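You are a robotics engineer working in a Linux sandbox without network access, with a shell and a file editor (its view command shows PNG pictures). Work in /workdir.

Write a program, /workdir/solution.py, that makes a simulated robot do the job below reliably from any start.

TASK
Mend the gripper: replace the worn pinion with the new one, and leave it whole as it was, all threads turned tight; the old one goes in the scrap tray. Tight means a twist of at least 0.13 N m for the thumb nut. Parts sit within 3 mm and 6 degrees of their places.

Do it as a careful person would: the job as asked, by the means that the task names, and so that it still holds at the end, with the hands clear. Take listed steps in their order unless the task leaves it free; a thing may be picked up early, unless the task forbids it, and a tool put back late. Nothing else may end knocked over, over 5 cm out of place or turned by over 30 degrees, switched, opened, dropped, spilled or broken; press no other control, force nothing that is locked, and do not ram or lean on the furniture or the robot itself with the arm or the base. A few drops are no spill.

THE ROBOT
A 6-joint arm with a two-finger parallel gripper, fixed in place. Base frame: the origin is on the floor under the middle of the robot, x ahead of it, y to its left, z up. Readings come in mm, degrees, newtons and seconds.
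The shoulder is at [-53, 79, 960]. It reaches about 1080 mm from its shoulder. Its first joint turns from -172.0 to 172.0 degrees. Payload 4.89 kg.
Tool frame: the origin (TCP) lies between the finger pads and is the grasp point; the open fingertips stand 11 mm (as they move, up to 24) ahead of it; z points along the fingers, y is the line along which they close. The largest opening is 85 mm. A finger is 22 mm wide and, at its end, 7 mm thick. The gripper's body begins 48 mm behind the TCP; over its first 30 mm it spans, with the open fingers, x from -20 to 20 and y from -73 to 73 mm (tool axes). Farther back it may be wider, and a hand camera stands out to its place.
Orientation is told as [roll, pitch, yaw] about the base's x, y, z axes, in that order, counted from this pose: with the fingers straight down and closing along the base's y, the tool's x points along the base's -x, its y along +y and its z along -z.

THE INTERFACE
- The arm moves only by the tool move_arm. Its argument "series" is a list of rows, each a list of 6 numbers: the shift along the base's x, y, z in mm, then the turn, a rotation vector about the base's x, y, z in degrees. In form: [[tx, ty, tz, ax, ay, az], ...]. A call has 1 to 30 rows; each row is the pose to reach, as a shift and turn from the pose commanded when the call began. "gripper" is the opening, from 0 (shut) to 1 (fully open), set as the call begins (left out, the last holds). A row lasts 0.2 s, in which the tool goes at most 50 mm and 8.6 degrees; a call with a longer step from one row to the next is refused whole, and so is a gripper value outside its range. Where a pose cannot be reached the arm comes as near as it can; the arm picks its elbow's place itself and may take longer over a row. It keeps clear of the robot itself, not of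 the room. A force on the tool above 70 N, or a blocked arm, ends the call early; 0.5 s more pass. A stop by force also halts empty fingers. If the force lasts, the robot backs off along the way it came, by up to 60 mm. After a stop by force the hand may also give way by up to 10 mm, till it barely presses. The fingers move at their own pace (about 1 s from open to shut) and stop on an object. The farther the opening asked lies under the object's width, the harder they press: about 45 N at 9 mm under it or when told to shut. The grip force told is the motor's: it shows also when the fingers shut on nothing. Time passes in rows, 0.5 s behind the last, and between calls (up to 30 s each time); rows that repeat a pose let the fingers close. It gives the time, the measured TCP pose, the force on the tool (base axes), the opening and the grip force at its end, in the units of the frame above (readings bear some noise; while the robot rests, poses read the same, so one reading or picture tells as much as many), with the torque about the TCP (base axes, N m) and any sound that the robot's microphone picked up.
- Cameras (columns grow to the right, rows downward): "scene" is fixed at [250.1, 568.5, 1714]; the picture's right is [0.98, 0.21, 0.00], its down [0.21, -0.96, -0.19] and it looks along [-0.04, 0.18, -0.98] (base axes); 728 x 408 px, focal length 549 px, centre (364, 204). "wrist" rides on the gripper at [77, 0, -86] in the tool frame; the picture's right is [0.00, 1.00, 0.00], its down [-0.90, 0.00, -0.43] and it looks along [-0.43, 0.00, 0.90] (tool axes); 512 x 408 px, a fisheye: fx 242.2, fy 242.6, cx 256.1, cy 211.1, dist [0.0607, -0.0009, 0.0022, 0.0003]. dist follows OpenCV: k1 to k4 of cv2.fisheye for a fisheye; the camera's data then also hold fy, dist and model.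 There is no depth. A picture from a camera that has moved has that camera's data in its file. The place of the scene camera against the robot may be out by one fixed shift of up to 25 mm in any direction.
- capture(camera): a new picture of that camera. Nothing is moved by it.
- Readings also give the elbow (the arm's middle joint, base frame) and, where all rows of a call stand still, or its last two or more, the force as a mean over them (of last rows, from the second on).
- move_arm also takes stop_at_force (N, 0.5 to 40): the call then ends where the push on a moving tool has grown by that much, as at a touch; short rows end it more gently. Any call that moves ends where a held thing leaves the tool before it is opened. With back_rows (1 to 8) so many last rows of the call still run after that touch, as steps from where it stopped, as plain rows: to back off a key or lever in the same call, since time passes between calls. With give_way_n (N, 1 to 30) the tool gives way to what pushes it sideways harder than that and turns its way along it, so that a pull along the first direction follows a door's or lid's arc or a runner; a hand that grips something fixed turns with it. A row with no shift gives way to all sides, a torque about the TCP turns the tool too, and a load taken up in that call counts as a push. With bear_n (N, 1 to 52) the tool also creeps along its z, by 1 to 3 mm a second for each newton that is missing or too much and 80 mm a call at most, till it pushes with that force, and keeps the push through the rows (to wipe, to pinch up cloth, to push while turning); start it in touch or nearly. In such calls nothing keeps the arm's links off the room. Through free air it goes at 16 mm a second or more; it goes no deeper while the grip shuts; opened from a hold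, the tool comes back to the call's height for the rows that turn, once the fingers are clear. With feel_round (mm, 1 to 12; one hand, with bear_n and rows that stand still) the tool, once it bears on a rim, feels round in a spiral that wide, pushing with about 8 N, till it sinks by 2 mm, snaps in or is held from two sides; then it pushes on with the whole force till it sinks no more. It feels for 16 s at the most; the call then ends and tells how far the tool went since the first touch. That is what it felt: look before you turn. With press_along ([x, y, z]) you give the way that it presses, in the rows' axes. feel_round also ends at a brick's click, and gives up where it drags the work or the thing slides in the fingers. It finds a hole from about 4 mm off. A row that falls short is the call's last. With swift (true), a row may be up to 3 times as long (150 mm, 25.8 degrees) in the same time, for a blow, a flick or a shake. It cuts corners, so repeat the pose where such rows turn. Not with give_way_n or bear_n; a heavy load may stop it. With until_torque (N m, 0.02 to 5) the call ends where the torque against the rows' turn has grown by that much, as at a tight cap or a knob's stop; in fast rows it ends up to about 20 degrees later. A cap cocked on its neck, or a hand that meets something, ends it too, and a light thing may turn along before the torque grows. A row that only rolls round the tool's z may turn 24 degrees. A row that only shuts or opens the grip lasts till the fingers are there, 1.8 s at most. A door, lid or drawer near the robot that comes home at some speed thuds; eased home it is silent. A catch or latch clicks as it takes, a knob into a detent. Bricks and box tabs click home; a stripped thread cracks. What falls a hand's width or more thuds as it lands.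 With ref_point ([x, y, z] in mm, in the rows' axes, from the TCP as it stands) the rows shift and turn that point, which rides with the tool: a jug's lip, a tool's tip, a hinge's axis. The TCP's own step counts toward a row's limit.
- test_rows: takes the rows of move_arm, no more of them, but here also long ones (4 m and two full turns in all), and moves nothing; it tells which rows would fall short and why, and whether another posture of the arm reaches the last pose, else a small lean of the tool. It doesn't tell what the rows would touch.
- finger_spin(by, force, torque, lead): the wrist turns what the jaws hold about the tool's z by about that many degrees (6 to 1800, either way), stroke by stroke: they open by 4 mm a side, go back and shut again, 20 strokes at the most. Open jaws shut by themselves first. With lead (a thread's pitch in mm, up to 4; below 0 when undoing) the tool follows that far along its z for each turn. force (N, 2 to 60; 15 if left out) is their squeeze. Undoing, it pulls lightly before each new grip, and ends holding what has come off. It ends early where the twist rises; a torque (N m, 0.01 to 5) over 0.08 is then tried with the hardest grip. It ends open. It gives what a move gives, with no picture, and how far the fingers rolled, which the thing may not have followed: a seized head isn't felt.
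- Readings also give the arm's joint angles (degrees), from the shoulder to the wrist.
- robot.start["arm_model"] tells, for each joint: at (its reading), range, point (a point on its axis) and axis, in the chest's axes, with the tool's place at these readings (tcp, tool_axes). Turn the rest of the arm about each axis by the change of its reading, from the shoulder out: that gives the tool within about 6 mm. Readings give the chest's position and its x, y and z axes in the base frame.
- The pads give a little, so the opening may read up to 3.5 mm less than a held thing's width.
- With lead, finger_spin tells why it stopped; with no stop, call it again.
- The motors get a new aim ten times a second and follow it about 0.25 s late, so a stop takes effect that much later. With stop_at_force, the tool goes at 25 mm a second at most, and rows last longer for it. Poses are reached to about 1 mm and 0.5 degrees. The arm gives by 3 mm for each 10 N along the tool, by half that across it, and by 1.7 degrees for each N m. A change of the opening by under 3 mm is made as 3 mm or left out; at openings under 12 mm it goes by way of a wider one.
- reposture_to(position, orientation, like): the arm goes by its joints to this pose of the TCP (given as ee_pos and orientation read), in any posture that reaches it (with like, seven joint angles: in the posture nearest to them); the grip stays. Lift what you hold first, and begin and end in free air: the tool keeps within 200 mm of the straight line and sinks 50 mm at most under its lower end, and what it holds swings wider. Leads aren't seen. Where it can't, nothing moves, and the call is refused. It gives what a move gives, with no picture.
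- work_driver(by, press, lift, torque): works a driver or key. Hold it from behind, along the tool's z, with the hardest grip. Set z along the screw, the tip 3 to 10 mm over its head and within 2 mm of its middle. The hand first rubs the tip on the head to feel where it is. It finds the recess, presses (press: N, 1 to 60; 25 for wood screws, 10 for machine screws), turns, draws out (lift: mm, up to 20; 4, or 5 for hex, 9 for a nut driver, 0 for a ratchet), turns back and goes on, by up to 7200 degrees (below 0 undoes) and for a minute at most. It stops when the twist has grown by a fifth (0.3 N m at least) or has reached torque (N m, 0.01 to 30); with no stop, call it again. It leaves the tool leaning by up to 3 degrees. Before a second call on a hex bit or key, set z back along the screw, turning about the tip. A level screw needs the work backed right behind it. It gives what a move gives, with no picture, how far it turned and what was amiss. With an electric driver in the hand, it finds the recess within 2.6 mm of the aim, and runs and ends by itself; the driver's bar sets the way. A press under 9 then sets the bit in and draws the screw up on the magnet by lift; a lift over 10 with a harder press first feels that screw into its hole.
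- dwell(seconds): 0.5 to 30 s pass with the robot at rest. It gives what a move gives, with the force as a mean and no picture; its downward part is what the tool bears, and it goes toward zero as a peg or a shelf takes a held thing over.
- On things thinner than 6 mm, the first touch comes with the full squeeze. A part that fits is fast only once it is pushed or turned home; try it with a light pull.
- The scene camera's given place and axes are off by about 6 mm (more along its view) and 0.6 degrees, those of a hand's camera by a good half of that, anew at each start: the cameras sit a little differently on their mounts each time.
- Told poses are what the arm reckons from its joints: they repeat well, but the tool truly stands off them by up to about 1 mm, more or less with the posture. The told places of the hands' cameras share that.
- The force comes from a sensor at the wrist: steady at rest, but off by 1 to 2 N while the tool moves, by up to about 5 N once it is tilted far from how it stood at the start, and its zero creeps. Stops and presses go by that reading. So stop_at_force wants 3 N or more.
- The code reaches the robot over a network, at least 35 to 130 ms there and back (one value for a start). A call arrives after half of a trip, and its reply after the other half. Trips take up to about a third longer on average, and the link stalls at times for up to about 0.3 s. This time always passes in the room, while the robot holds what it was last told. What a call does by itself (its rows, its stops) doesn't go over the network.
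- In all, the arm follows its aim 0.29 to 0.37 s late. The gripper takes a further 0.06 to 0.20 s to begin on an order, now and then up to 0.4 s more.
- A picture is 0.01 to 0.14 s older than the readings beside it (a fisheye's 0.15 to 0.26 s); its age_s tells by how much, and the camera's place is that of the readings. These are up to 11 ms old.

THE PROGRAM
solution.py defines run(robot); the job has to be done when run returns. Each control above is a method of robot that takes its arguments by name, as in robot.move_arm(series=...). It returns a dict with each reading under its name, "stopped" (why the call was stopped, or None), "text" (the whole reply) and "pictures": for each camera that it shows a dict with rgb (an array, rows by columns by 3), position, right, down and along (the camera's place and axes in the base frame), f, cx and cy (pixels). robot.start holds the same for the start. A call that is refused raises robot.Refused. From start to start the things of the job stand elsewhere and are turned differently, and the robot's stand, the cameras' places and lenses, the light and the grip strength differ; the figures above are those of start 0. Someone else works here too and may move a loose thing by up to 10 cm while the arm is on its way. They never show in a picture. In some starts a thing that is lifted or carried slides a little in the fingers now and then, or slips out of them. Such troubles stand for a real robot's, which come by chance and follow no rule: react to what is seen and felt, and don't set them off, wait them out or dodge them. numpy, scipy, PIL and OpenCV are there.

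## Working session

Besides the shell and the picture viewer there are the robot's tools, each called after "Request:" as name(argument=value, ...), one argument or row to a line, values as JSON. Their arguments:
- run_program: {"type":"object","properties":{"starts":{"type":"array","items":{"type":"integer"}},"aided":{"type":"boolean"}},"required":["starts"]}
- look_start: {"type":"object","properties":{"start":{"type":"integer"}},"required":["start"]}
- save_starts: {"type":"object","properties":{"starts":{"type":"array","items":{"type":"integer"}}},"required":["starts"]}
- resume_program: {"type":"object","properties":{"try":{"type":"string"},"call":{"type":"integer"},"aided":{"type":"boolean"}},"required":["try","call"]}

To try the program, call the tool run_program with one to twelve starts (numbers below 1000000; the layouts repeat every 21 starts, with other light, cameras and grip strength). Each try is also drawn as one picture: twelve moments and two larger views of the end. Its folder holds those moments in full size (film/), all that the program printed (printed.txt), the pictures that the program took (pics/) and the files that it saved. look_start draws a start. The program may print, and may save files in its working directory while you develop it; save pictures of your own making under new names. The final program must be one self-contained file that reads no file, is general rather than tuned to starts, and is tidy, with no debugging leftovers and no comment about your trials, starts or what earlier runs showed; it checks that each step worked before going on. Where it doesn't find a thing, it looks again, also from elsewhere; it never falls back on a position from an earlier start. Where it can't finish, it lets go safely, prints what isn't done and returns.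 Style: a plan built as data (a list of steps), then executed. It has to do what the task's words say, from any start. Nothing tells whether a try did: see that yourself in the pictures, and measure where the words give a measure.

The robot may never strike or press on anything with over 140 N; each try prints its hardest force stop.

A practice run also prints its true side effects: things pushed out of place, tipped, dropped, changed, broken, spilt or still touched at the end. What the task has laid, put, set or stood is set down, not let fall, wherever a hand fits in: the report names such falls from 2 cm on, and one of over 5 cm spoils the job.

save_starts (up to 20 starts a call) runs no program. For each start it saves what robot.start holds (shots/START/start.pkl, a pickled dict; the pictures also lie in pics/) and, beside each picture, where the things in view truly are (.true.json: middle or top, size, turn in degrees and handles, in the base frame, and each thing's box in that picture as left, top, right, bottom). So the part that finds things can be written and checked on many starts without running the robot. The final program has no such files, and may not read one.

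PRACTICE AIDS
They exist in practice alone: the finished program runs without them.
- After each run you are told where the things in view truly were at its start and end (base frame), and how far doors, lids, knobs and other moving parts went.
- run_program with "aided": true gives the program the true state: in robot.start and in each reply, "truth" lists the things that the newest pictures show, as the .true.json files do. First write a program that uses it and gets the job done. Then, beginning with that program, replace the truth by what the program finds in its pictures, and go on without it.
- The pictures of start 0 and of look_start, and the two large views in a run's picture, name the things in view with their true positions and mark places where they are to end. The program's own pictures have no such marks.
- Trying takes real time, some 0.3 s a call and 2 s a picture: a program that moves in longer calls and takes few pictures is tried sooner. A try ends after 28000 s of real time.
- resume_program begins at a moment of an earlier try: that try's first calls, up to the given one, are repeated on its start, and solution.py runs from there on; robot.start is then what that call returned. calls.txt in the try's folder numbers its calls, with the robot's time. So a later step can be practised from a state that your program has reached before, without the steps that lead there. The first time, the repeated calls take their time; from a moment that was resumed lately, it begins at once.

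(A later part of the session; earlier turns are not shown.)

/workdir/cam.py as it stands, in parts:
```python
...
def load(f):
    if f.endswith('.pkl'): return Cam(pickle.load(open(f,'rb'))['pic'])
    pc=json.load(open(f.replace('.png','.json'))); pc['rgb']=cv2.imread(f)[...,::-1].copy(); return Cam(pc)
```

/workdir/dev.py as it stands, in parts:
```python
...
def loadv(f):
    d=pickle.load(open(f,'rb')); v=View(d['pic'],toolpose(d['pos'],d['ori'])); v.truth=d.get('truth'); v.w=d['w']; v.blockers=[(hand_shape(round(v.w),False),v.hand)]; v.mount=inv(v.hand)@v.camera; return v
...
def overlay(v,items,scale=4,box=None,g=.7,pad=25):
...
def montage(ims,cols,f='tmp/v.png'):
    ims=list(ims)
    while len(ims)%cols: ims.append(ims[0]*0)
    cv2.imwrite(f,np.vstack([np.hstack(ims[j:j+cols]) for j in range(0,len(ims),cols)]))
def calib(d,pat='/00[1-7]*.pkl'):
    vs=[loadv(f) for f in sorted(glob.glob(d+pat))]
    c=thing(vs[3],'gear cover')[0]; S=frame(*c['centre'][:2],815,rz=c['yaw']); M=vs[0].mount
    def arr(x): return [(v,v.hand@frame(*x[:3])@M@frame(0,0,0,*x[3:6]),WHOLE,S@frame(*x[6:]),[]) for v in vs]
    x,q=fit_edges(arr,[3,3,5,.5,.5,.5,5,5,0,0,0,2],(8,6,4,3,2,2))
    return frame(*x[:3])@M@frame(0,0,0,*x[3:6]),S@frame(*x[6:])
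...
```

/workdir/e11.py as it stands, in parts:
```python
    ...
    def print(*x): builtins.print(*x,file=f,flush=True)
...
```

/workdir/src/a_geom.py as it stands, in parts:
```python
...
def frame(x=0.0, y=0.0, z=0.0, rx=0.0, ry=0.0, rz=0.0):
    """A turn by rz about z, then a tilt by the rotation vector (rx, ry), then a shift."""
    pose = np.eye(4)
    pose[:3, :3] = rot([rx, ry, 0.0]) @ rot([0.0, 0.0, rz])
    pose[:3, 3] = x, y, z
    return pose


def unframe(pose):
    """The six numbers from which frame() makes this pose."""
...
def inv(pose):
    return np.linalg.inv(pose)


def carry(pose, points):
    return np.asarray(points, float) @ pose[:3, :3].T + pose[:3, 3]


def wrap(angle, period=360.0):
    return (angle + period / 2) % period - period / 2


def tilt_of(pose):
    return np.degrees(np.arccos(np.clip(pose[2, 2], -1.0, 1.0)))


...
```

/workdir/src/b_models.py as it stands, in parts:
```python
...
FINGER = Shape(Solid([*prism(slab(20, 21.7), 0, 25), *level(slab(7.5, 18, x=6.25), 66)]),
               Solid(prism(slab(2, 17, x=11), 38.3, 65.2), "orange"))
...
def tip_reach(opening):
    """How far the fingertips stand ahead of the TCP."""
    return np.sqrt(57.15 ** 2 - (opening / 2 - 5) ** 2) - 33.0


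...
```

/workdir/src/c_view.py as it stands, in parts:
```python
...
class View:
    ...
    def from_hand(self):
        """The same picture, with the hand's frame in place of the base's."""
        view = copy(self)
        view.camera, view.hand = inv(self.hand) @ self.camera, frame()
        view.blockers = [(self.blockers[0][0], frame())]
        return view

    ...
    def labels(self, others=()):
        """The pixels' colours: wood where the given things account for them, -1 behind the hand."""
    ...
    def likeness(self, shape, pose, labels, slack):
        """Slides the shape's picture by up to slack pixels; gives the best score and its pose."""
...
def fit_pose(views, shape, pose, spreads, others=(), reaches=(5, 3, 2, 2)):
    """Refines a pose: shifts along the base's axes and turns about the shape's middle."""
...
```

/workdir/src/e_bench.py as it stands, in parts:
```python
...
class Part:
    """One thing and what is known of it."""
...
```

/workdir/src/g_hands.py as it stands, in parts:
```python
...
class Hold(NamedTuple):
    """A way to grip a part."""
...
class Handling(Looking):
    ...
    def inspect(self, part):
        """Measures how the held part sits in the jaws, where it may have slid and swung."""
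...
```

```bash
            raise Setback("there is no reaching over the place to be looked at")
        self.travel(min(options, key=first)[1], None if self.held else 60)
        return self.view()

    def look_from(self, x, y, z, yaw):
        """Takes a picture with the camera at this place in the stand's frame."""
        hand = self.bench.stand @ frame(x, y, z, rz=yaw) @ frame(*-self.mount[:3, 3])
        self.travel(self.arm.aim_for(hand), None if self.held else 85)
        return self.view()

    def stand_in(self, view, near=None):
        """The pose of the whole gripper in a picture, with its y away from the robot, or None."""
        def wanted(point):
            if near is None:
                return 400 < np.linalg.norm((point - self.arm.shoulder)[:2]) < 1050
            return np.linalg.norm(point[:2] - near[:2, 3]) < 160

        height = self.BENCH_GUESS + STAND_HEIGHT if near is None else near[2, 3]
        for z in height + np.array([0, -50, 50]):
            poses = [frame(z=z, rz=yaw) for yaw in range(-90, 90, 12)]
            for cue in (("brass", 22), ("grey", 56)):
                for score, pose in view.search(WHOLE, [cue], poses, wanted)[:1]:
                    pose, agreement = fit_pose([view], WHOLE, pose, (20, 20, 30, 0, 0, 8),
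                                               reaches=(6, 5, 4, 3, 2, 2))
                    if score > 0.45 and agreement > 0.6:
                        away = pose[:3, 1] @ (pose[:3, 3] - self.arm.shoulder) > 0
                        return pose @ frame(rz=0 if away else 180)
        return None

    def discover(self):
        """Finds the gripper roughly: by the scene camera, else by sweeping the hand's camera."""
        arm = self.arm
        for swing in (None, 60, 20, 100, -20, 140):
            guess = None
            if swing is not None:
                post = arm.aim_for(frame(*arm.shoulder, rz=swing) @ frame(540, 0, 150))
                arm.go(raised(arm.aim, max(0, post[2] - arm.aim[2])), post, opening=85)
                guess = self.stand_in(self.view())
            if guess is None:
                guess = self.stand_in(View(self.robot.capture(camera="scene")["pictures"]["scene"]))
            if guess is not None:
                self.bench.set_stand(guess)
                view = self.look_from(0, -150, 335, 90)
                pose = self.stand_in(view, guess)
                if pose is not None:
                    self.bench.set_stand(pose)
                    return view
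        raise GiveUp("the gripper was not found")

    def calibrate(self, views):
        """Fits the gripper's pose and the camera's seat on the hand to pictures from all round."""
        stand, mount = self.bench.stand, self.mount

        def seated(x):
            return frame(x[0], x[1]) @ mount @ frame(0, 0, 0, *x[2:5])

        def arrange(x):
            pose = stand @ frame(*x[5:8], rz=x[8])
            return [(view, view.hand @ seated(x), WHOLE, pose, ()) for view in views]

        x, agreement = fit_edges(arrange, (3, 3, 0.5, 0.5, 0.5, 6, 6, 6, 2), (10, 8, 6, 4, 3, 2, 2))
        if agreement < 0.6:
            raise Setback("the pictures of the gripper don't agree")
        self.mount = seated(x)
        self.bench.set_stand(stand @ frame(*x[5:8], rz=x[8]))

    def touch_top(self, part, margin):
        """Feels with the shut jaws how much higher than expected a mounted part's top is."""
        arm = self.arm
        top = part.shape.corners[:, 2].max()
        aim = arm.aim_for(frame(*part.seat[:3, 3], rz=self.heading) @ frame(z=top + tip_reach(0)))
        self.travel(raised(aim, 2 * margin + 25), 0)
        arm.settle(raised(aim, 2 * margin + 10))
        if not arm.feel(raised(aim, -margin), 4, gently=2 * margin):
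            raise Setback(f"the {part.name} was not felt")
        excess = arm.where()[2] + 0.2 - aim[2]
        arm.go(raised(arm.aim, 60))
        return excess

    def survey(self):
        """Finds the gripper, the tray and the new pinion, and maps the bench round them."""
        bench, cover = self.bench, self.parts["cover"]
        views = [self.discover()]
        views += [self.look_from(*place) for place in (
            (-220, -150, 305, 90), (200, -150, 305, 90), (40, -10, 220, 180), (0, -50, 220, 90),
            (-40, -10, 220, 0), (0, 15, 220, -45))]
        self.calibrate(views)
        error = frame(z=self.touch_top(cover, 18))
        self.mount = error @ self.mount
        bench.set_stand(error @ bench.stand)
        for view in views:
            view.camera = view.hand @ self.mount
        bench.chart(views)
        for name in ("tray", "new pinion"):
            part = self.parts[name]
            part.pose = bench.stand
            if not any(self.spot(part, view, 520) for view in views):
                self.find(part)
        bench.chart(views)
        cover.kept = next(bench.parking(cover, cover.pose), None)

    def refine(self, part, views, pose):
        """The pose of a part that rests on something level, from its edges."""
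        upright = tilt_of(pose) < 5
        turn = 0 if upright and part.kind.period < 90 else 8
        pose, agreement = fit_pose(views, part.shape, pose, (3, 3, 0, 0, 0, turn),
                                   self.bench.things(part), (4, 3, 2, 2))
        if upright and part.kind.period == TOOTH_PITCH:
            pose = pose @ frame(rz=tooth_phase(views[-1], pose)[0])
        return pose, agreement

    def sightings(self, part, view, centre, radius, floor, fallen):
        """(score, pose) of what looks like the part on this floor within a radius, the best first."""
        bench = self.bench

        def wanted(point):
            return (np.linalg.norm(point[:2] - centre[:2]) < radius
                    and bench.under(bench.board, point)
                    and (part.name == "tray" or bench.under(bench.clutter, point) < 130))

        poses = [frame(z=floor) @ pose for group in stances(part.kind, fallen) for pose in group]
        return view.search(part.shape, part.kind.cues, poses, wanted, bench.things(part))

    def spot(self, part, view, radius):
        """Searches one picture for a part that stands upright within a radius of its last place."""
        bench = self.bench
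        found = self.sightings(part, view, part.pose[:3, 3], radius, bench.top, False)
        if part.fell or not found or found[0][0] < part.kind.likeness:
            return False
        pose = found[0][1]
        middle = carry(pose, part.shape.middle)
        rise = 0 if part.name == "tray" else bench.floor_at(middle) - bench.top
        pose = frame(*view.on_level(view.pixels(middle), middle[2] + rise) - middle) @ pose
        part.pose, part.state = self.refine(part, [view], pose)[0], "loose"
        return True

    def judge(self, part, views, middle):
        """The merit and the pose of the stance that best explains pictures of a part at a point."""
        bench, shape, others = self.bench, part.shape, self.bench.things(part)
        labels = [view.labels(others) for view in views]

        def score(pose, slack):
            return np.mean([view.likeness(shape, pose, own, slack)[0]
                            for view, own in zip(views, labels)])

        verdicts = []
        for group in stances(part.kind, True):
            floor = middle[2] - carry(group[0], shape.middle)[2]
            pose = max((frame(*middle[:2], floor) @ pose for pose in group),
                       key=lambda pose: score(pose, 4))
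            pose, _ = fit_pose(views, shape, pose, (4, 4, 4, 0, 0, 10), others, (7, 5, 4, 3))
            rise = bench.floor_at(middle) - carry(pose, shape.corners)[:, 2].min()
            level_fit = fit_pose(views, shape, frame(z=rise * (rise > -5)) @ pose,
                                 (2, 2, 2 * (rise <= -5), 0, 0, 5), others, (3, 2, 2))
            free_fit = fit_pose(views, shape, pose, (2, 2, 2, 5, 5, 5), others, (5, 4, 3, 2, 2))
            verdicts += [(score(pose, 1) + agreement - handicap, pose)
                         for (pose, agreement), handicap in ((level_fit, 0), (free_fit, 0.12))]
        return max(verdicts, key=first)

    def examine(self, part, pose):
        """Looks closely from three sides at what may be a fallen part, and notes how it lies."""
        shape = part.shape
        middle, floor = carry(pose, shape.middle), carry(pose, shape.corners)[:, 2].min()
        views = [self.look((*middle[:2], floor), 105, self.heading + turn, 0)
                 for turn in (90, -30, 210)]
        for radius in (70, 35):
            found = [(view, pose) for view in views
                     for _, pose in self.sightings(part, view, middle, radius, floor, True)[:1]]
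            if len(found) < 2:
                return False
            sights = [(view.camera[:3, 3], carry(pose, shape.middle)) for view, pose in found]
            middle = meeting(sights)
            floor = max(self.bench.top, floor + middle[2] - np.mean([p[2] for _, p in sights]))
        merit, pose = self.judge(part, [view for view, _ in found], middle)
        if merit < part.kind.likeness + 0.45:
            return False
        part.pose, part.state = pose, "loose"
        part.fell = not part.upright or part.bottom > self.bench.top + 8
        if part.upright:
            part.pose = self.refine(part, [view for view, _ in found], pose)[0]
        return True

    def hunt(self, part, view, radius, examined):
        """Searches a picture for a part that lies anyhow, on the bench or on the gripper."""
        bench = self.bench
        found = (self.sightings(part, view, part.pose[:3, 3], radius, bench.top, True)
                 + self.sightings(part, view, bench.stand[:3, 3], 100, bench.top + 95, True))
        for score, pose in sorted(found, key=first, reverse=True)[:2]:
            if score > 0.7 * part.kind.likeness and all(apart(pose, p) > 25 for p in examined):
                examined.append(pose)
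                if self.examine(part, pose):
                    return True
        return False

    def find(self, part):
        """Looks for a part round its last place, then all over the bench, at last in any stance."""
        part.state, part.laid, part.misses = "lost", False, []
        place, examined = (*part.pose[:2, 3], self.bench.top), []

        def views():
            for height, yaw in ((170, None), (230, self.heading + 90), (200, self.heading)):
                yield self.look(place, height, yaw), 260
            for post in ((-220, -150, 305, 90), (0, -230, 260, 90), (220, -150, 305, 90),
                         (160, 20, 240, 150), (0, 60, 260, -50), (-160, 20, 240, 30)):
                yield self.look_from(*post), 800

        if not part.fell and any(self.spot(part, *view) for view in views()):
            return
        if not any(self.hunt(part, *view, examined) for view in views()):
            raise GiveUp(f"the {part.name} was not found")

    def still_there(self, part, view):
        """Checks a loose part against a picture, and brings its pose up to date."""
        score, pose = view.likeness(part.shape, part.pose, view.labels(self.bench.things(part)), 6)
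        pose, agreement = self.refine(part, [view], pose)
        if score < part.kind.likeness or agreement < 0.4:
            part.state = "lost"
            return False
        part.pose = pose
        return True

    def locate(self, part):
        """Makes sure where a part that is off the gripper now is."""
        if part.state != "loose" or not self.still_there(
                part, self.look((*part.pose[:2, 3], part.bottom), 170)):
            self.find(part)

    def review(self, view):
        """Notices loose parts that are no longer where they were."""
        for part in self.parts.values():
            if part.state == "loose" and view.inside(
                    view.pixels(carry(part.pose, part.shape.corners)), 4).all():
                others = self.bench.things(part)
                in_sight = view.clear(others)[view.paint(part.shape, part.pose) > 0].mean() > 0.8
                score, _ = view.likeness(part.shape, part.pose, view.labels(others), 4)
                if in_sight and score < part.kind.likeness - 0.13:
                    part.state = "lost"
                    self.spot(part, view, 150)
E
cat > src/g_hands.py <<'E'


# ---------------------------------------------------------------- handling

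class Hold(NamedTuple):
    """A way to grip a part."""
    hand: np.ndarray     # the hand's pose
    width: float         # between the jaws
    lean: float = 0.0    # the hand's pitch, away from its camera's side
    cost: float = 0.0

    @property
    def opening(self):
        return min(self.width + 13, 85)


def holds(part, pose):
    """The ways to grip a part at this pose. One that lies is taken so that it can be stood up."""
    kind = part.kind
    if tilt_of(pose) < 30:
        tips = kind.grasp - tip_reach(kind.width)
        for lean in (0, 6, -6, 11, -11, 16, -16, 22, -22, 30, -30, 40):
            height = max(tips, min(tips, 10) + 11 * np.sin(np.radians(abs(lean))))
            for rank, turn in enumerate(kind.turns):
                hand = pose @ frame(z=height, rz=turn) @ frame(ry=lean) @ frame(z=kind.grasp - tips)
                cost = (25 + abs(lean) if lean else 0) + (15 * rank if kind.period == 360 else 0)
                yield Hold(hand, kind.width, lean, cost)
        return
    corners = carry(pose, part.shape.corners)
    heading = np.degrees(np.arctan2(-pose[1, 2], -pose[0, 2]))
    inverted = tilt_of(pose) > 160
    for turn in range(0, 360, 30 if inverted else 90):
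        point, width, extra = carry(pose, (0, 0, kind.waist)), kind.girth, 0
        if turn % 180 and not inverted:
            across = frame(rz=heading + turn)[:3, 1]
            point, width, extra = carry(pose, part.shape.middle), np.ptp(corners @ across), 60
        for lean in (-38, -28, -15, 0, 15, 28, 38):
            sine, cosine = np.sin(np.radians(abs(lean))), np.cos(np.radians(lean))
            past = min(4 + 5 * (extra > 0), (point[2] - corners[:, 2].min() - 2 - 11 * sine) / cosine)
            hand = frame(*point, rz=heading + turn) @ frame(ry=lean) @ frame(z=tip_reach(width) - past)
            helps = -lean if inverted or turn == 0 else lean - 12 if turn == 180 else -abs(lean)
            if width < 76:
                yield Hold(hand, width, lean, extra + 0.8 * (38 - helps))


class Handling(Looking):
    """Picks parts up, sets them down and brings them into their seats."""

    STEEPEST = 66.0
    SEARCH = ((0, 0, 0), (0.7, 0, 1), (-0.7, 0, -1), (0, 0.7, 2), (0, -0.7, -2), (1.2, 1.2, 0),
              (-1.2, -1.2, 1), (1.2, -1.2, -1), (-1.2, 1.2, 0))

    def hand_aim(self, part, pose):
        """Where the hand has to be for the held part to be at this pose."""
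        return self.arm.aim_for(pose @ inv(part.grip))

    def facing(self, part, pose, yaw):
        """The pose turned by whole periods of the part, to bring the hand nearest to a yaw."""
        miss = wrap(yaw - self.hand_aim(part, pose)[5])
        return pose @ frame(rz=miss - wrap(miss, part.kind.period))

    def room(self, hand, opening, terrain):
        """How far the hand and the wrist keep from other things; -inf where they can't be."""
        arm = self.arm
        aim = arm.aim_for(hand)
        if not arm.reaches(aim) or not arm.reaches(raised(aim, 20)):
            return -np.inf
        points, housings = carry(hand, cloud(hand_shape(round(opening)))), arm.housings(aim)
        if points[:, 2].min() < terrain.ground - 1 or housings[:, 2].min() < terrain.ground + 20:
            return -np.inf
        return terrain.clearance(np.vstack([points, housings]))

    def plan_grasp(self, part, yaw):
        """The best hold on a loose part: clear of its neighbours, and near this yaw if it may be."""
        terrain = Terrain(self.bench, part, part.bottom)

        def cost(hold):
            room = self.room(hold.hand, hold.opening, terrain)
            misses = sum(apart(hand, hold.hand) < 20
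                         and np.linalg.norm(rotvec(inv(hand) @ hold.hand)) < 12 for hand in part.misses)
            return (hold.cost - 1.5 * room - 8 * min(room, 4) + 150 * misses
                    + 0.02 * abs(self.arm.aim_for(hold.hand)[5] - yaw))

        least, hold = min(((cost(hold), hold) for hold in holds(part, part.pose)), key=first)
        if least == np.inf:
            raise GiveUp(f"the {part.name} is out of reach")
        return hold

    def seize(self, part, hold):
        """Comes straight down on a part, shuts the jaws on it and sees how it sits in them."""
        arm = self.arm
        aim = arm.aim_for(hold.hand)
        top = carry(part.pose, part.shape.corners)[:, 2].max()
        part.misses.append(hold.hand)
        arm.settle(raised(aim, min(top + 36 - aim[2], 60)), hold.opening)
        if arm.feel(aim, 7, gently=2) and arm.where()[2] > aim[2] + 1.5:
            raise Setback("the hand met something on its way down")
        arm.grip(hold.width)
        miss = unframe(inv(arm.pose()) @ hold.hand) * (1, 0, 1, 0, 1, 0)
        part.grip = frame(*miss) @ inv(hold.hand) @ part.pose
        part.hold, part.state, part.laid, part.misses, self.held = hold, "held", False, [], part
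        own = self.view().from_hand()
        part.grip, _ = fit_pose([own], part.shape, part.grip, (1, 0.3, 0.2, 0, 0.5, 0))

    def pick_up(self, part, yaw):
        """Takes a loose part from wherever it now is."""
        arm = self.arm
        for _ in range(6):
            for other in self.parts.values():
                if other.state == "lost":
                    self.find(other)
            hold = self.plan_grasp(part, yaw)
            self.travel(raised(arm.aim_for(hold.hand), 65), min(hold.opening + 8, 85))
            view = self.view()
            if not self.still_there(part, view):
                self.spot(part, view, 150)
                continue
            self.review(view)
            hold = self.plan_grasp(part, arm.aim[5])
            above = raised(arm.aim_for(hold.hand), 65)
            if np.abs(above - arm.aim).max() < 16:
                arm.go(above)
                return self.seize(part, hold)
        raise Setback("it would not stay put to be picked up")

    def inspect(self, part):
        """Measures how the held part sits in the jaws, where it may have slid and swung."""
        view = self.view()
        own = view.from_hand()
        labels, pads = own.labels(), frame(z=8 - tip_reach(part.hold.width))

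        def fit(start, handicap):
            grip, agreement = fit_pose([own], part.shape, start, (0.25, 0.2, 2, 0, 1, 0))
            return agreement + own.likeness(part.shape, grip, labels, 1)[0] - handicap, grip

        starts = [frame(z=-slide) @ pads @ frame(ry=swing) @ inv(pads) @ part.grip
                  for slide in range(0, 25, 3) for swing in range(-24, 25, 6)]
        starts.sort(key=lambda start: -own.likeness(part.shape, start, labels, 2)[0])
        part.grip = max([fit(part.grip, 0)] + [fit(start, 0.1) for start in starts[:4]], key=first)[1]
        return view

    def held_true(self, part):
        return tilt_of(part.grip) < 3 and abs(part.grip[2, 3] + part.kind.grasp) < 4.5

    def ways_down(self, part):
        """Turns of the held part in which it can be set down: upright, else lying, else as it lay."""
        x, y, z = part.grip[:3, 2]
        upright = np.degrees(np.arctan2(-x, z))
        side = np.copysign(1, upright)
        pitches = [upright - side * share * part.kind.rights for share in (0, 0.5, 1, -0.5, -1)]
        pitches += [upright - side * 90] if abs(upright) > 120 else []
        hand = frame(*self.arm.aim[:3], rz=self.arm.aim[5])
        return [hand @ frame(ry=pitch) @ part.grip
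                for pitch in (pitches if abs(y) < 0.5 else []) + [part.hold.lean]
                if abs(pitch) <= self.STEEPEST]

    def choose_place(self, part, places_for, ground, again):
        """A place with room for the hand, and for gripping the part well again if that is wanted."""
        terrain = Terrain(self.bench, part, ground)

        def handy(place):
            if tilt_of(place) < 30:
                place = frame(*place[:2, 3], ground, rz=unframe(place)[5])
            return any(self.room(hold.hand, hold.opening, terrain) >= 8
                       for hold in holds(part, place) if hold.cost < 5)

        for least in (14, 4):
            for pose in self.ways_down(part):
                for place in places_for(pose):
                    if (self.room(place @ inv(part.grip), part.hold.opening, terrain) >= least
                            and (not again or handy(place))):
                        return place
        raise GiveUp(f"there is no place within reach for the {part.name}")

    def set_down(self, part, place):
        """Lowers the held part onto a place, lets go and sees that it stays there."""
        arm, bench, grip = self.arm, self.bench, part.grip
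        aim = self.hand_aim(part, place)
        self.travel(raised(aim, 34))
        self.review(self.inspect(part))
        if np.abs(unframe(inv(grip) @ part.grip)).max() > 6:
            raise Setback("it has slid in the jaws")
        aim = self.hand_aim(part, place)
        arm.settle(raised(aim, 28))
        if not arm.feel(raised(aim, -7), 4, gently=12) or arm.where()[2] > aim[2] + 6:
            bench.bare &= ~bench.footprint(part.shape.corners, place, 10)
            raise Setback("it did not come down on the place that was meant")
        self.let_go(part, "loose")
        arm.go(raised(arm.aim, 65))
        part.fell = tilt_of(place) > 3
        if part.fell or not self.still_there(part, self.view()):
            part.fell = True
            if not self.examine(part, part.pose):
                self.find(part)
        part.laid = True

    def let_go(self, part, state):
        part.pose, part.state, self.held = self.arm.pose() @ part.grip, state, None
        self.arm.set_jaws(part.hold.opening)

    def park(self, part):
        """Sets the held part down on a free piece of the bench."""
        self.set_down(part, self.choose_place(
            part, lambda pose: self.bench.parking(part, pose), self.bench.top, again=True))

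    def fetch(self, part, yaw):
        """Gets a part into the jaws, upright, setting it down and gripping it anew if need be."""
        for _ in range(7):
            if part.state != "held":
                self.pick_up(part, yaw)
            if self.held_true(part):
                return
            self.park(part)
        raise Setback("it could not be gripped upright")

    def insert(self, part, seat, play, twist):
        """Feels the held part into its seat till it is less than play short of home."""
        arm, above = self.arm, part.kind.entry + 4
        self.travel(raised(self.hand_aim(part, seat), part.kind.entry + 24))
        self.inspect(part)
        if not self.held_true(part):
            raise Setback("it has slid in the jaws")
        for x, y, turn in self.SEARCH:
            aim = self.hand_aim(part, seat @ frame(x, y, rz=turn * twist))
            arm.settle(raised(aim, above))
            arm.feel(raised(aim, -3), 5, gently=above + 3)
            for _ in range(3):
                height = arm.where()[2]
                if height - aim[2] >= play:
                    arm.feel_round()
                if arm.where()[2] > height - 1:
                    break
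            short = arm.where()[2] - aim[2]
            if short < play:
                return short
            above = short + 2.5
            arm.go(raised(arm.aim, 2.5))
        raise Setback("it did not find its seat")
E
cat > src/h_job.py <<'E'


# ---------------------------------------------------------------- the steps

class Job(Handling):
    """The steps of the plan. Each can be run again after a setback."""

    STROKE = 320.0
    THREAD = 6.0
    TIGHT = 0.24

    def measure_seat(self, part, height):
        """Takes a mounted part's place from two opposite sides, which cancels the camera's error."""
        views = []
        for turn in (180, 0):
            self.travel(self.arm.aim_for(part.seat @ frame(z=height, rz=turn)), part.kind.width + 25)
            views.append(self.view())
        pose, agreement = fit_pose(views, part.shape, part.seat, (1, 1, 0, 0, 0, 0), (), (3, 2, 2))
        if agreement < 0.4 or apart(pose, part.seat) > 3:
            raise Setback("it is not to be seen in its seat")
        part.pose = part.seat = pose
        self.review(views[-1])

    def take_out(self, part, hand=None):
        """Grips a mounted part and draws it straight out of its seat."""
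        arm = self.arm
        if hand is None:
            hand = part.seat @ frame(z=part.kind.grasp, rz=part.kind.turns[0])
        hold = Hold(hand, part.kind.width)
        self.travel(raised(arm.aim_for(hand), 65), hold.opening)
        self.review(self.view())
        self.seize(part, hold)
        arm.go(raised(arm.aim, part.kind.entry + 6), step=5)

    def lay_aside(self, part):
        """Sees to it that a part that has come off stands upright on the bench."""
        for _ in range(7):
            if part.state == "lost":
                self.find(part)
            if part.state == "loose":
                if part.upright and part.bottom < self.bench.top + 2.5:
                    return
                self.pick_up(part, self.arm.aim[5])
            self.park(part)
        raise Setback("it does not stand on the bench")

    def remove(self, part):
        """Pulls a finger off its post, or lifts the cover off, and lays it aside."""
        if part.state == "mounted":
            self.take_out(part)
        self.lay_aside(part)

    def wound(self, part, way, height):
        """The aim on a nut at this height from which the wrist can turn a stroke in this way."""
        aim = self.arm.aim_for(part.seat @ frame(z=part.kind.grasp + height))
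        return rolled(aim, self.arm.posture(aim)[1] - way * self.STROKE / 2)

    def grip_nut(self, part, aim):
        """Brings the open jaws round a nut on its stud to this aim, and shuts them."""
        arm = self.arm
        if np.linalg.norm(arm.aim[:3] - aim[:3]) > 6:
            self.travel(raised(aim, 45), part.kind.width + 13)
            arm.settle(raised(aim, 18))
            if arm.feel(aim, 7, gently=2) and arm.where()[2] > aim[2] + 1.5:
                raise Setback("the hand met something on its way down")
        else:
            arm.go(np.r_[aim[:5], arm.aim[5]])
            arm.settle(aim)
        arm.grip(part.kind.width)

    def unscrew(self, part):
        """Turns a thumb nut off its stud, stroke by stroke, and lays it aside."""
        arm = self.arm
        if part.state == "mounted" and not part.turned:
            self.measure_seat(part, 75)
        while part.state == "mounted":
            if part.turned > 14 * 360:
                raise GiveUp(f"the {part.name} does not come off its stud")
            start = self.wound(part, 1, min(part.turned / 360, self.THREAD))
            self.grip_nut(part, start)
            part.turned += self.STROKE
            arm.go(rolled(raised(arm.aim, self.STROKE / 360), self.STROKE))
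            if part.turned < 4 * 360 or arm.tug(3.5):
                arm.set_jaws(part.kind.width + 10)
            else:
                part.hold, part.grip = Hold(arm.pose(), part.kind.width), frame(z=-part.kind.grasp)
                part.state, part.turned, self.held = "held", 0.0, part
                arm.go(raised(arm.aim, 15), step=5)
                part.grip, _ = fit_pose([self.view().from_hand()], part.shape, part.grip,
                                        (1, 0.3, 1, 0, 0.5, 0))
        self.lay_aside(part)

    def scrap(self, part):
        """Sees to it that the worn pinion is off its pin and set down in the tray."""
        bench, tray = self.bench, self.parts["tray"]

        def places_for(pose):
            spots = sorted((np.hypot(x, y) + abs(turn) / 4, x, y, turn) for x in range(-36, 37, 12)
                           for y in range(-24, 25, 12) for turn in range(-150, 181, 30))
            return (frame(*carry(tray.pose, (x, y, TRAY_FLOOR))) @ part.shape.rest(frame(rz=turn) @ pose)
                    for _, x, y, turn in spots)

        for _ in range(6):
            self.locate(tray)
            if part.state == "mounted":
                self.measure_seat(part, 90)
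                self.parts["new pinion"].seat = part.seat
                self.take_out(part)
            elif part.state == "held":
                self.set_down(part, self.choose_place(part, places_for, bench.top + TRAY_FLOOR, False))
            else:
                laid = part.laid
                self.locate(part)
                if laid and bench.in_tray(part.pose[:3, 3]) and part.bottom < bench.top + 10:
                    part.laid = True
                    return
                self.pick_up(part, self.arm.aim[5])
        raise Setback("it is not in the tray")

    def put_in(self, part):
        """Lowers the new pinion onto its pin, or the cover onto its studs, and feels that it is home."""
        arm, toothed = self.arm, part.kind.period == TOOTH_PITCH
        if part.state != "mounted":
            self.fetch(part, self.heading)
            seat = self.facing(part, part.seat, self.heading)
            self.insert(part, seat, 1.8, TOOTH_PITCH / 5 if toothed else 0.15)
            self.let_go(part, "mounted")
            arm.go(raised(arm.aim, 30))
        hand = part.pose @ inv(part.grip)
        if self.touch_top(part, 6) > 1.8:
            self.take_out(part, hand)
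            raise Setback("it stood proud of its seat")
        part.pose = part.seat

    def start_thread(self, part):
        """Sets a thumb nut on its stud, gives it a first turn and tries whether it has caught."""
        arm, yaw = self.arm, self.wound(part, -1, 0)[5]
        self.fetch(part, yaw)
        seat = self.facing(part, part.seat, yaw)
        height = self.insert(part, seat, self.THREAD + 1.6, 0) - 1.2
        aims = [self.hand_aim(part, seat @ frame(z=height - turn / 360, rz=-turn))
                for turn in np.arange(0, self.STROKE + 1, 8)]
        if not arm.follow(aims, until_torque=0.12) or not arm.tug(2.5):
            arm.go(raised(rolled(arm.aim, yaw - arm.aim[5]), 1.5))
            raise Setback("its thread did not catch")
        self.let_go(part, "mounted")
        part.pose, part.turned = part.seat, self.STROKE

    def tighten(self, part):
        """Twists a snug nut on in small steps. Tells whether the wrist came to feel it tight."""
        arm = self.arm
        start = self.wound(part, -1, 1.0)
        self.grip_nut(part, start)
        zero, torque = np.mean([arm.rest()[1] for _ in range(4)]), 0.0
        while torque < self.TIGHT and start[5] - arm.aim[5] < 150:
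            arm.follow([rolled(arm.aim, -8 if torque < 0.1 else -4)])
            torque = arm.reply["moment"][2] - zero
            if torque >= self.TIGHT:
                torque = np.mean([arm.rest()[1] for _ in range(3)]) - zero
        part.turned += start[5] - arm.aim[5]
        arm.set_jaws(part.kind.width + 10)
        return torque >= self.TIGHT

    def screw_on(self, part):
        """Starts a thumb nut on its stud, runs it down and tightens it."""
        arm = self.arm
        if part.state != "mounted":
            self.start_thread(part)
        while part.turned < 12 * 360:
            start = self.wound(part, -1, max(self.THREAD - 0.6 - part.turned / 360, 1.5))
            self.grip_nut(part, start)
            end = rolled(raised(arm.aim, -0.4 - self.STROKE / 360), -self.STROKE)
            snug = not arm.follow(between(arm.aim, end), until_torque=0.08)
            part.turned += start[5] - arm.aim[5]
            arm.set_jaws(part.kind.width + 10)
            if snug and self.tighten(part):
                arm.go(raised(arm.aim, 60))
                if part.turned > (self.THREAD - 1.5) * 360:
                    return
                part.turned = self.THREAD * 360 - part.turned
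                self.unscrew(part)
                raise Setback("it got tight before it was down")
        raise GiveUp(f"the {part.name} does not get tight")

    def click_on(self, part):
        """Pushes a finger onto its post till it clicks, and tries it with a light pull."""
        arm = self.arm
        if part.state == "mounted":
            return
        self.fetch(part, self.heading)
        self.insert(part, part.seat, 4.5, 1)
        for force in (20, 30):
            arm.feel(raised(arm.aim, -12), force, gently=12)
            if arm.tug(2.2):
                break
        else:
            raise Setback("it does not hold on its post")
        off = (inv(part.seat) @ arm.pose() @ part.grip)[0, 3]
        if abs(off) > 1.2:
            arm.feel(arm.aim - np.r_[off * part.seat[:3, 0], 0, 0, 0], 12)
        self.let_go(part, "mounted")
        part.pose = part.seat
        arm.go(raised(arm.aim, 70))

    def check(self):
        """Looks the mended gripper over from two sides, and leaves the hand clear of it."""
        views = [self.look_from(0, -10, 230, 150), self.look_from(0, -60, 260, 90)]
        for part in self.parts.values():
            if part.state == "mounted" and part.kind.period != TOOTH_PITCH:
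                others = self.bench.things(part)[1:]
                pose, agreement = fit_pose(views, part.shape, part.seat, (2, 2, 2, 0, 0, 0), others)
                if agreement < 0.35 or np.linalg.norm(pose[:3, 3] - part.seat[:3, 3]) > 3:
                    raise GiveUp(f"the {part.name} does not look seated")

    def recover(self):
        """Brings the hand back into free air after a setback."""
        arm, part = self.arm, self.held
        if part and not arm.holding:
            part.pose, part.state, part.fell, self.held = arm.pose() @ part.grip, "lost", True, None
        if not self.held:
            arm.set_jaws(np.clip(arm.reply["grip_width"] + 10, 30, 85))
        arm.go(raised(arm.aim, 45), step=15)

    def perform(self, action, name=None):
        """Runs a step, again after each setback."""
        for attempt in range(9):
            try:
                if attempt:
                    self.recover()
                return getattr(self, action)(*([self.parts[name]] if name else []))
            except (Setback, self.robot.Refused) as setback:
                print(f"{action} {name or ''}: {setback}; trying again")
        raise GiveUp("there were too many setbacks")

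    def withdraw(self):
        """Sets down what is still held, and lifts the hand clear."""
        for _ in range(3):
            try:
                self.recover()
                if self.held:
                    self.park(self.held)
                return
            except (Setback, GiveUp, self.robot.Refused) as setback:
                print(f"withdrawing: {setback}")


PLAN = [
    ("survey",),
    ("remove", "left finger"),
    ("remove", "right finger"),
    ("unscrew", "left nut"),
    ("unscrew", "right nut"),
    ("remove", "cover"),
    ("scrap", "worn pinion"),
    ("put_in", "new pinion"),
    ("put_in", "cover"),
    ("screw_on", "left nut"),
    ("screw_on", "right nut"),
    ("click_on", "left finger"),
    ("click_on", "right finger"),
    ("scrap", "worn pinion"),
    ("check",),
]


def run(robot):
    job = Job(robot)
    for number, step in enumerate(PLAN):
        try:
            job.perform(*step)
        except GiveUp as trouble:
            job.withdraw()
            print(f"Stopped: {trouble}. Not done:", "; ".join(" ".join(s) for s in PLAN[number:]))
            return
    print("The gripper is mended, and the worn pinion lies in the scrap tray.")
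E
python3 - <<'E'
from ed import sub
sub('a_geom.py','''from typing import NamedTuple
''','''from operator import itemgetter
from typing import NamedTuple
''')
sub('a_geom.py','''

# ---------------------------------------------------------------- poses
''','''
first = itemgetter(0)


# ---------------------------------------------------------------- poses
''')
sub('a_geom.py','''        first, second = np.einsum("ij,ikj->ki", sight, self.edges[:, 2:4])''','''        one, other = np.einsum("ij,ikj->ki", sight, self.edges[:, 2:4])''')
sub('a_geom.py','rim = first * second < 0','rim = one * other < 0')
sub('a_geom.py','np.minimum(first, second)','np.minimum(one, other)')
sub('d_arm.py','''        for first in range(0, len(aims), 30):
            start, batch = frame(*self.aim), aims[first:first + 30]''','''        for done in range(0, len(aims), 30):
            start, batch = frame(*self.aim), aims[done:done + 30]''')
sub('c_view.py','''                tries.sort(key=lambda pair: -pair[0])
                found.append(max((self.likeness(shape, pose, labels, 4) for _, pose in tries[:4]),
                                 key=lambda pair: pair[0]))
        return sorted((pair for pair in found if wanted(pair[1][:3, 3])), key=lambda pair: -pair[0])''','''                tries.sort(key=first, reverse=True)
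                found.append(max((self.likeness(shape, pose, labels, 4) for _, pose in tries[:4]),
                                 key=first))
        return sorted((pair for pair in found if wanted(pair[1][:3, 3])), key=first, reverse=True)''')
E
./mk.sh; grep -n "slid" runs/013_*/printed.txt | cut -c1-220 | head -20; ls runs/013_start0 | head -30
```

```text
1799 solution.py
001hi.pkl
002hi.pkl
003hi.pkl
004cal.pkl
005cal.pkl
006cal.pkl
007cal.pkl
008held.pkl
009carry.pkl
010carry.pkl
011left.pkl
012held.pkl
013carry.pkl
014carry.pkl
015left.pkl
016over.pkl
017pre.pkl
018held.pkl
019carry.pkl
020carry.pkl
021left.pkl
022over.pkl
023pre.pkl
024held.pkl
025carry.pkl
026carry.pkl
027left.pkl
028over.pkl
029pre.pkl
030held.pkl
```

```bash
cd /workdir; ls runs | grep -c 013; cat > t4.py <<'E'
exec(open('dev.py').read())
import types
class J(Job):
    def __init__(s): pass
    def view(s): return s.v
ims=[]
for d in sorted(glob.glob('runs/013_*')):
    try: M,S=calib(d)
    except Exception as e: print(d,e); continue
    fs=sorted(glob.glob(d+'/*.pkl'))
    part=None
    for f in fs:
        nm=os.path.basename(f)
        if 'held' not in nm and 'carry' not in nm: continue
        v=loadv(f); v.camera=v.hand@M
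        ts=[t for t in v.truth if np.linalg.norm(np.array(t.get('centre',t.get('top')))-v.hand[:3,3])<45 and t['name']=='gripper finger']
        if not ts or not 18<v.w<25: part=None; continue
        t=ts[0]; c=carry(inv(v.hand),t['centre'])
        if 'held' in nm:
            part=Part('left finger'); part.hold=Hold(v.hand,22)
            yaw=round(wrap(t['yaw']-unframe(v.hand)[5])/180)*180
            best=max((fit_pose([v.from_hand()],FINGER,frame(0,0,c[2]-33,rz=y),(1,.3,.5,0,.5,0))[::-1] for y in (0,180)),key=first)
            part.grip=best[1]; c0=c; continue
        if part is None: continue
        j=J(); j.v=v; g0=part.grip; t0=time.time(); j.inspect(part); dt=time.time()-t0
        m=carry(part.grip,FINGER.middle)-carry(g0,FINGER.middle)
        dg=unframe(part.grip)-unframe(g0)
        if np.abs(c-c0).max()>2.0 or np.abs(m).max()>1.5 or t['tilt']>3:
            print(f[5:],'true d',c-c0,'tilt',t['tilt'],round(tilt_of(v.hand)),'est',m,dg[4].round(1),'%.1fs'%dt)
            if np.abs(c-c0).max()>4: ims.append(overlay(v,[(FINGER,v.hand@part.grip)],2,(200,200)))
        c0=c
montage(ims[:8],4)
E
time python3 t4.py
```

```text
8
013_start2/009carry.pkl true d [ 0.3 -0.1 -0. ] tilt 0 0 est [-0.13  0.04 -3.14] 0.8 0.2s
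013_start2/010carry.pkl true d [ 0.  -0.1  0.1] tilt 0 0 est [ 0.09 -0.03  3.28] -0.7 0.2s
013_start3/009carry.pkl true d [-0.1 -0.1  0.3] tilt 0 0 est [-0.11  0.02 -2.64] 0.7 0.2s
013_start3/010carry.pkl true d [-0.4   0.09  0.1 ] tilt 0 0 est [ 0.06 -0.01  2.41] -0.5 0.2s
013_start4/009carry.pkl true d [  6.39   0.58 -23.31] tilt 20 0 est [  8.33   0.12 -23.85] 24.6 0.2s
013_start4/010carry.pkl true d [-2.29 -0.35  1.6 ] tilt 18 0 est [-0.27  0.12  0.65] 5.5 0.2s
013_start5/019carry.pkl true d [  1.91   1.26 -19.1 ] tilt 5 0 est [  7.92  -0.18 -24.25] 24.0 0.2s
013_start8/009carry.pkl true d [-0.1  0.2  0.3] tilt 0 0 est [-0.16 -0.02 -3.4 ] 0.9 0.2s
013_start8/010carry.pkl true d [ 0.72 -0.6  -0.  ] tilt 0 0 est [ 0.11 -0.01  3.47] -0.7 0.2s
real	0m37.245s
user	0m36.702s
sys	0m0.272s
```

View /workdir/tmp/v.png

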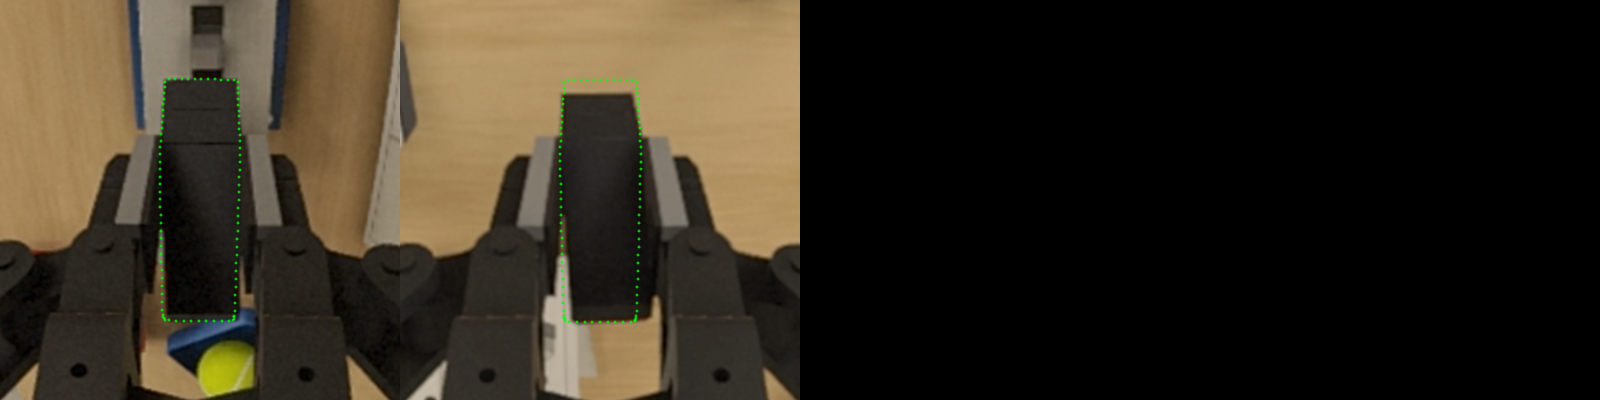

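```bash
cd /workdir; cat > t5.py <<'E'
exec(open('dev.py').read())
cases=[]
for d in sorted(glob.glob('runs/013_*')):
    M,S=calib(d); g=None
    for f in sorted(glob.glob(d+'/*.pkl')):
        nm=os.path.basename(f)
        if 'held' not in nm and 'carry' not in nm: continue
        v=loadv(f); v.camera=v.hand@M
        ts=[t for t in v.truth if np.linalg.norm(np.array(t.get('centre',t.get('top')))-v.hand[:3,3])<45 and t['name']=='gripper finger']
        if not ts or not 17<v.w<25: g=None; continue
        t=ts[0]; c=carry(inv(v.hand),t['centre'])
        if 'held' in nm:
            g=max((fit_pose([v.from_hand()],FINGER,frame(0,0,c[2]-33,rz=y),(1,.3,.2,0,.5,0))[::-1] for y in (0,180)),key=first)[1]; c0=c; continue
        if g is not None: cases.append((f,M,g,c-c0,t['tilt']))
pickle.dump(cases,open('tmp/slides.pkl','wb')); print(len(cases))
E
python3 t5.py; cat > t6.py <<'E'
exec(open('dev.py').read())
cases=pickle.load(open('tmp/slides.pkl','rb'))
for f,M,g,dc,tilt in cases:
    v=loadv(f); v.camera=v.hand@M; own=v.from_hand(); labels=own.labels(); pads=frame(z=8-tip_reach(22))
    def fit(start,sp,reaches=(5,3,2,2)):
        grip,a=fit_pose([own],FINGER,start,sp,(),reaches); return a,own.likeness(FINGER,grip,labels,1)[0],grip
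    def show(r): return f'a{r[0]:.2f} l{r[1]:.2f} {carry(r[2],FINGER.middle)-carry(g,FINGER.middle)} p{(unframe(r[2])-unframe(g))[4]:.0f}'
    loc=fit(g,(0.25,0.2,2,0,1,0)); still=fit(g,(0.25,0.2,0.25,0,.25,0),(2,2))
    if np.abs(dc).max()>2 or np.abs(loc[2]-g)[:3,3].max()>1.2:
        t0=time.time()
        rs=[fit(frame(z=-s)@pads@frame(ry=w)@inv(pads)@g,(0.5,0.5,2,2,3,0),(4,2)) for s in range(0,25,4) for w in range(-24,25,8)]
        rs.sort(key=lambda r:-r[0]-r[1])
        print(f[5:],'w',v.w,'true',dc,tilt,'\n   still',show(still),'| local',show(loc),'\n   wide',' | '.join(show(r) for r in rs[:3]),'%.1f'%(time.time()-t0))
E
python3 t6.py
```

```text
112
013_start2/009carry.pkl w 21.8 true [ 0.3 -0.1 -0. ] 0 
   still a0.35 l0.50 [ 0.02 -0.    0.02] p-0 | local a0.43 l0.54 [-0.13  0.04 -3.15] p1 
   wide a0.54 l0.52 [ 5.39  0.34 -2.02] p17 | a0.51 l0.52 [ 2.61  0.21 -1.48] p10 | a0.50 l0.51 [ 7.97  0.46 -3.02] p25 0.2
013_start3/009carry.pkl w 22.0 true [-0.1 -0.1  0.3] 0 
   still a0.38 l0.51 [-0.04  0.03 -0.02] p0 | local a0.54 l0.54 [-0.11  0.02 -2.69] p1 
   wide a0.61 l0.53 [-0.21  0.06 -1.19] p2 | a0.55 l0.53 [ 2.58  0.29 -1.22] p9 | a0.53 l0.51 [ 5.27  0.5  -1.56] p16 0.2
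013_start4/009carry.pkl w 22.0 true [  6.39   0.58 -23.31] 20 
   still a0.10 l0.33 [ 0.02  0.01 -0.  ] p-0 | local a0.12 l0.34 [ 0.01 -0.01 -0.76] p0 
   wide a0.89 l0.73 [  8.12   0.47 -23.47] p25 | a0.90 l0.72 [  5.73   0.56 -21.95] p19 | a0.88 l0.70 [  5.8    0.43 -24.  ] p17 0.3
013_start4/010carry.pkl w 22.0 true [  4.11   0.22 -21.71] 18 
   still a0.24 l0.30 [-0.    0.01  0.  ] p-0 | local a0.24 l0.30 [-0.   -0.01 -0.01] p-0 
   wide a0.97 l0.78 [  5.36   0.36 -21.95] p20 | a0.86 l0.81 [  7.82   0.32 -23.45] p27 | a0.87 l0.76 [  2.86   0.39 -20.02] p15 0.4
013_start5/019carry.pkl w 22.0 true [  1.91   1.26 -19.1 ] 5 
   still a0.29 l0.29 [-0.01 -0.02  0.  ] p-0 | local a0.35 l0.28 [-0.01 -0.02  0.28] p-0 
   wide a0.79 l0.70 [  2.95   0.   -18.93] p4 | a0.70 l0.67 [  0.02   0.13 -16.04] p1 | a0.64 l0.72 [  5.62   0.32 -22.39] p15 0.3
013_start5/020carry.pkl w 22.0 true [  2.55   0.22 -18.69] 1 
   still a0.13 l0.29 [0.   0.01 0.  ] p-0 | local a0.13 l0.29 [0.   0.01 0.1 ] p-0 
   wide a0.73 l0.69 [  0.19   0.32 -16.67] p-1 | a0.68 l0.70 [  5.31  -0.03 -23.03] p16 | a0.69 l0.66 [  2.98   0.25 -16.47] p5 0.3
013_start8/009carry.pkl w 22.1 true [-0.1  0.2  0.3] 0 
   still a0.39 l0.54 [ 0.02 -0.01  0.01] p-0 | local a0.45 l0.61 [-0.16 -0.02 -3.4 ] p1 
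   wide a0.66 l0.56 [ 5.23 -0.44 -2.34] p17 | a0.59 l0.55 [ 8.01 -0.57 -4.7 ] p23 | a0.50 l0.64 [-0.02 -0.16 -6.05] p-2 0.4
```

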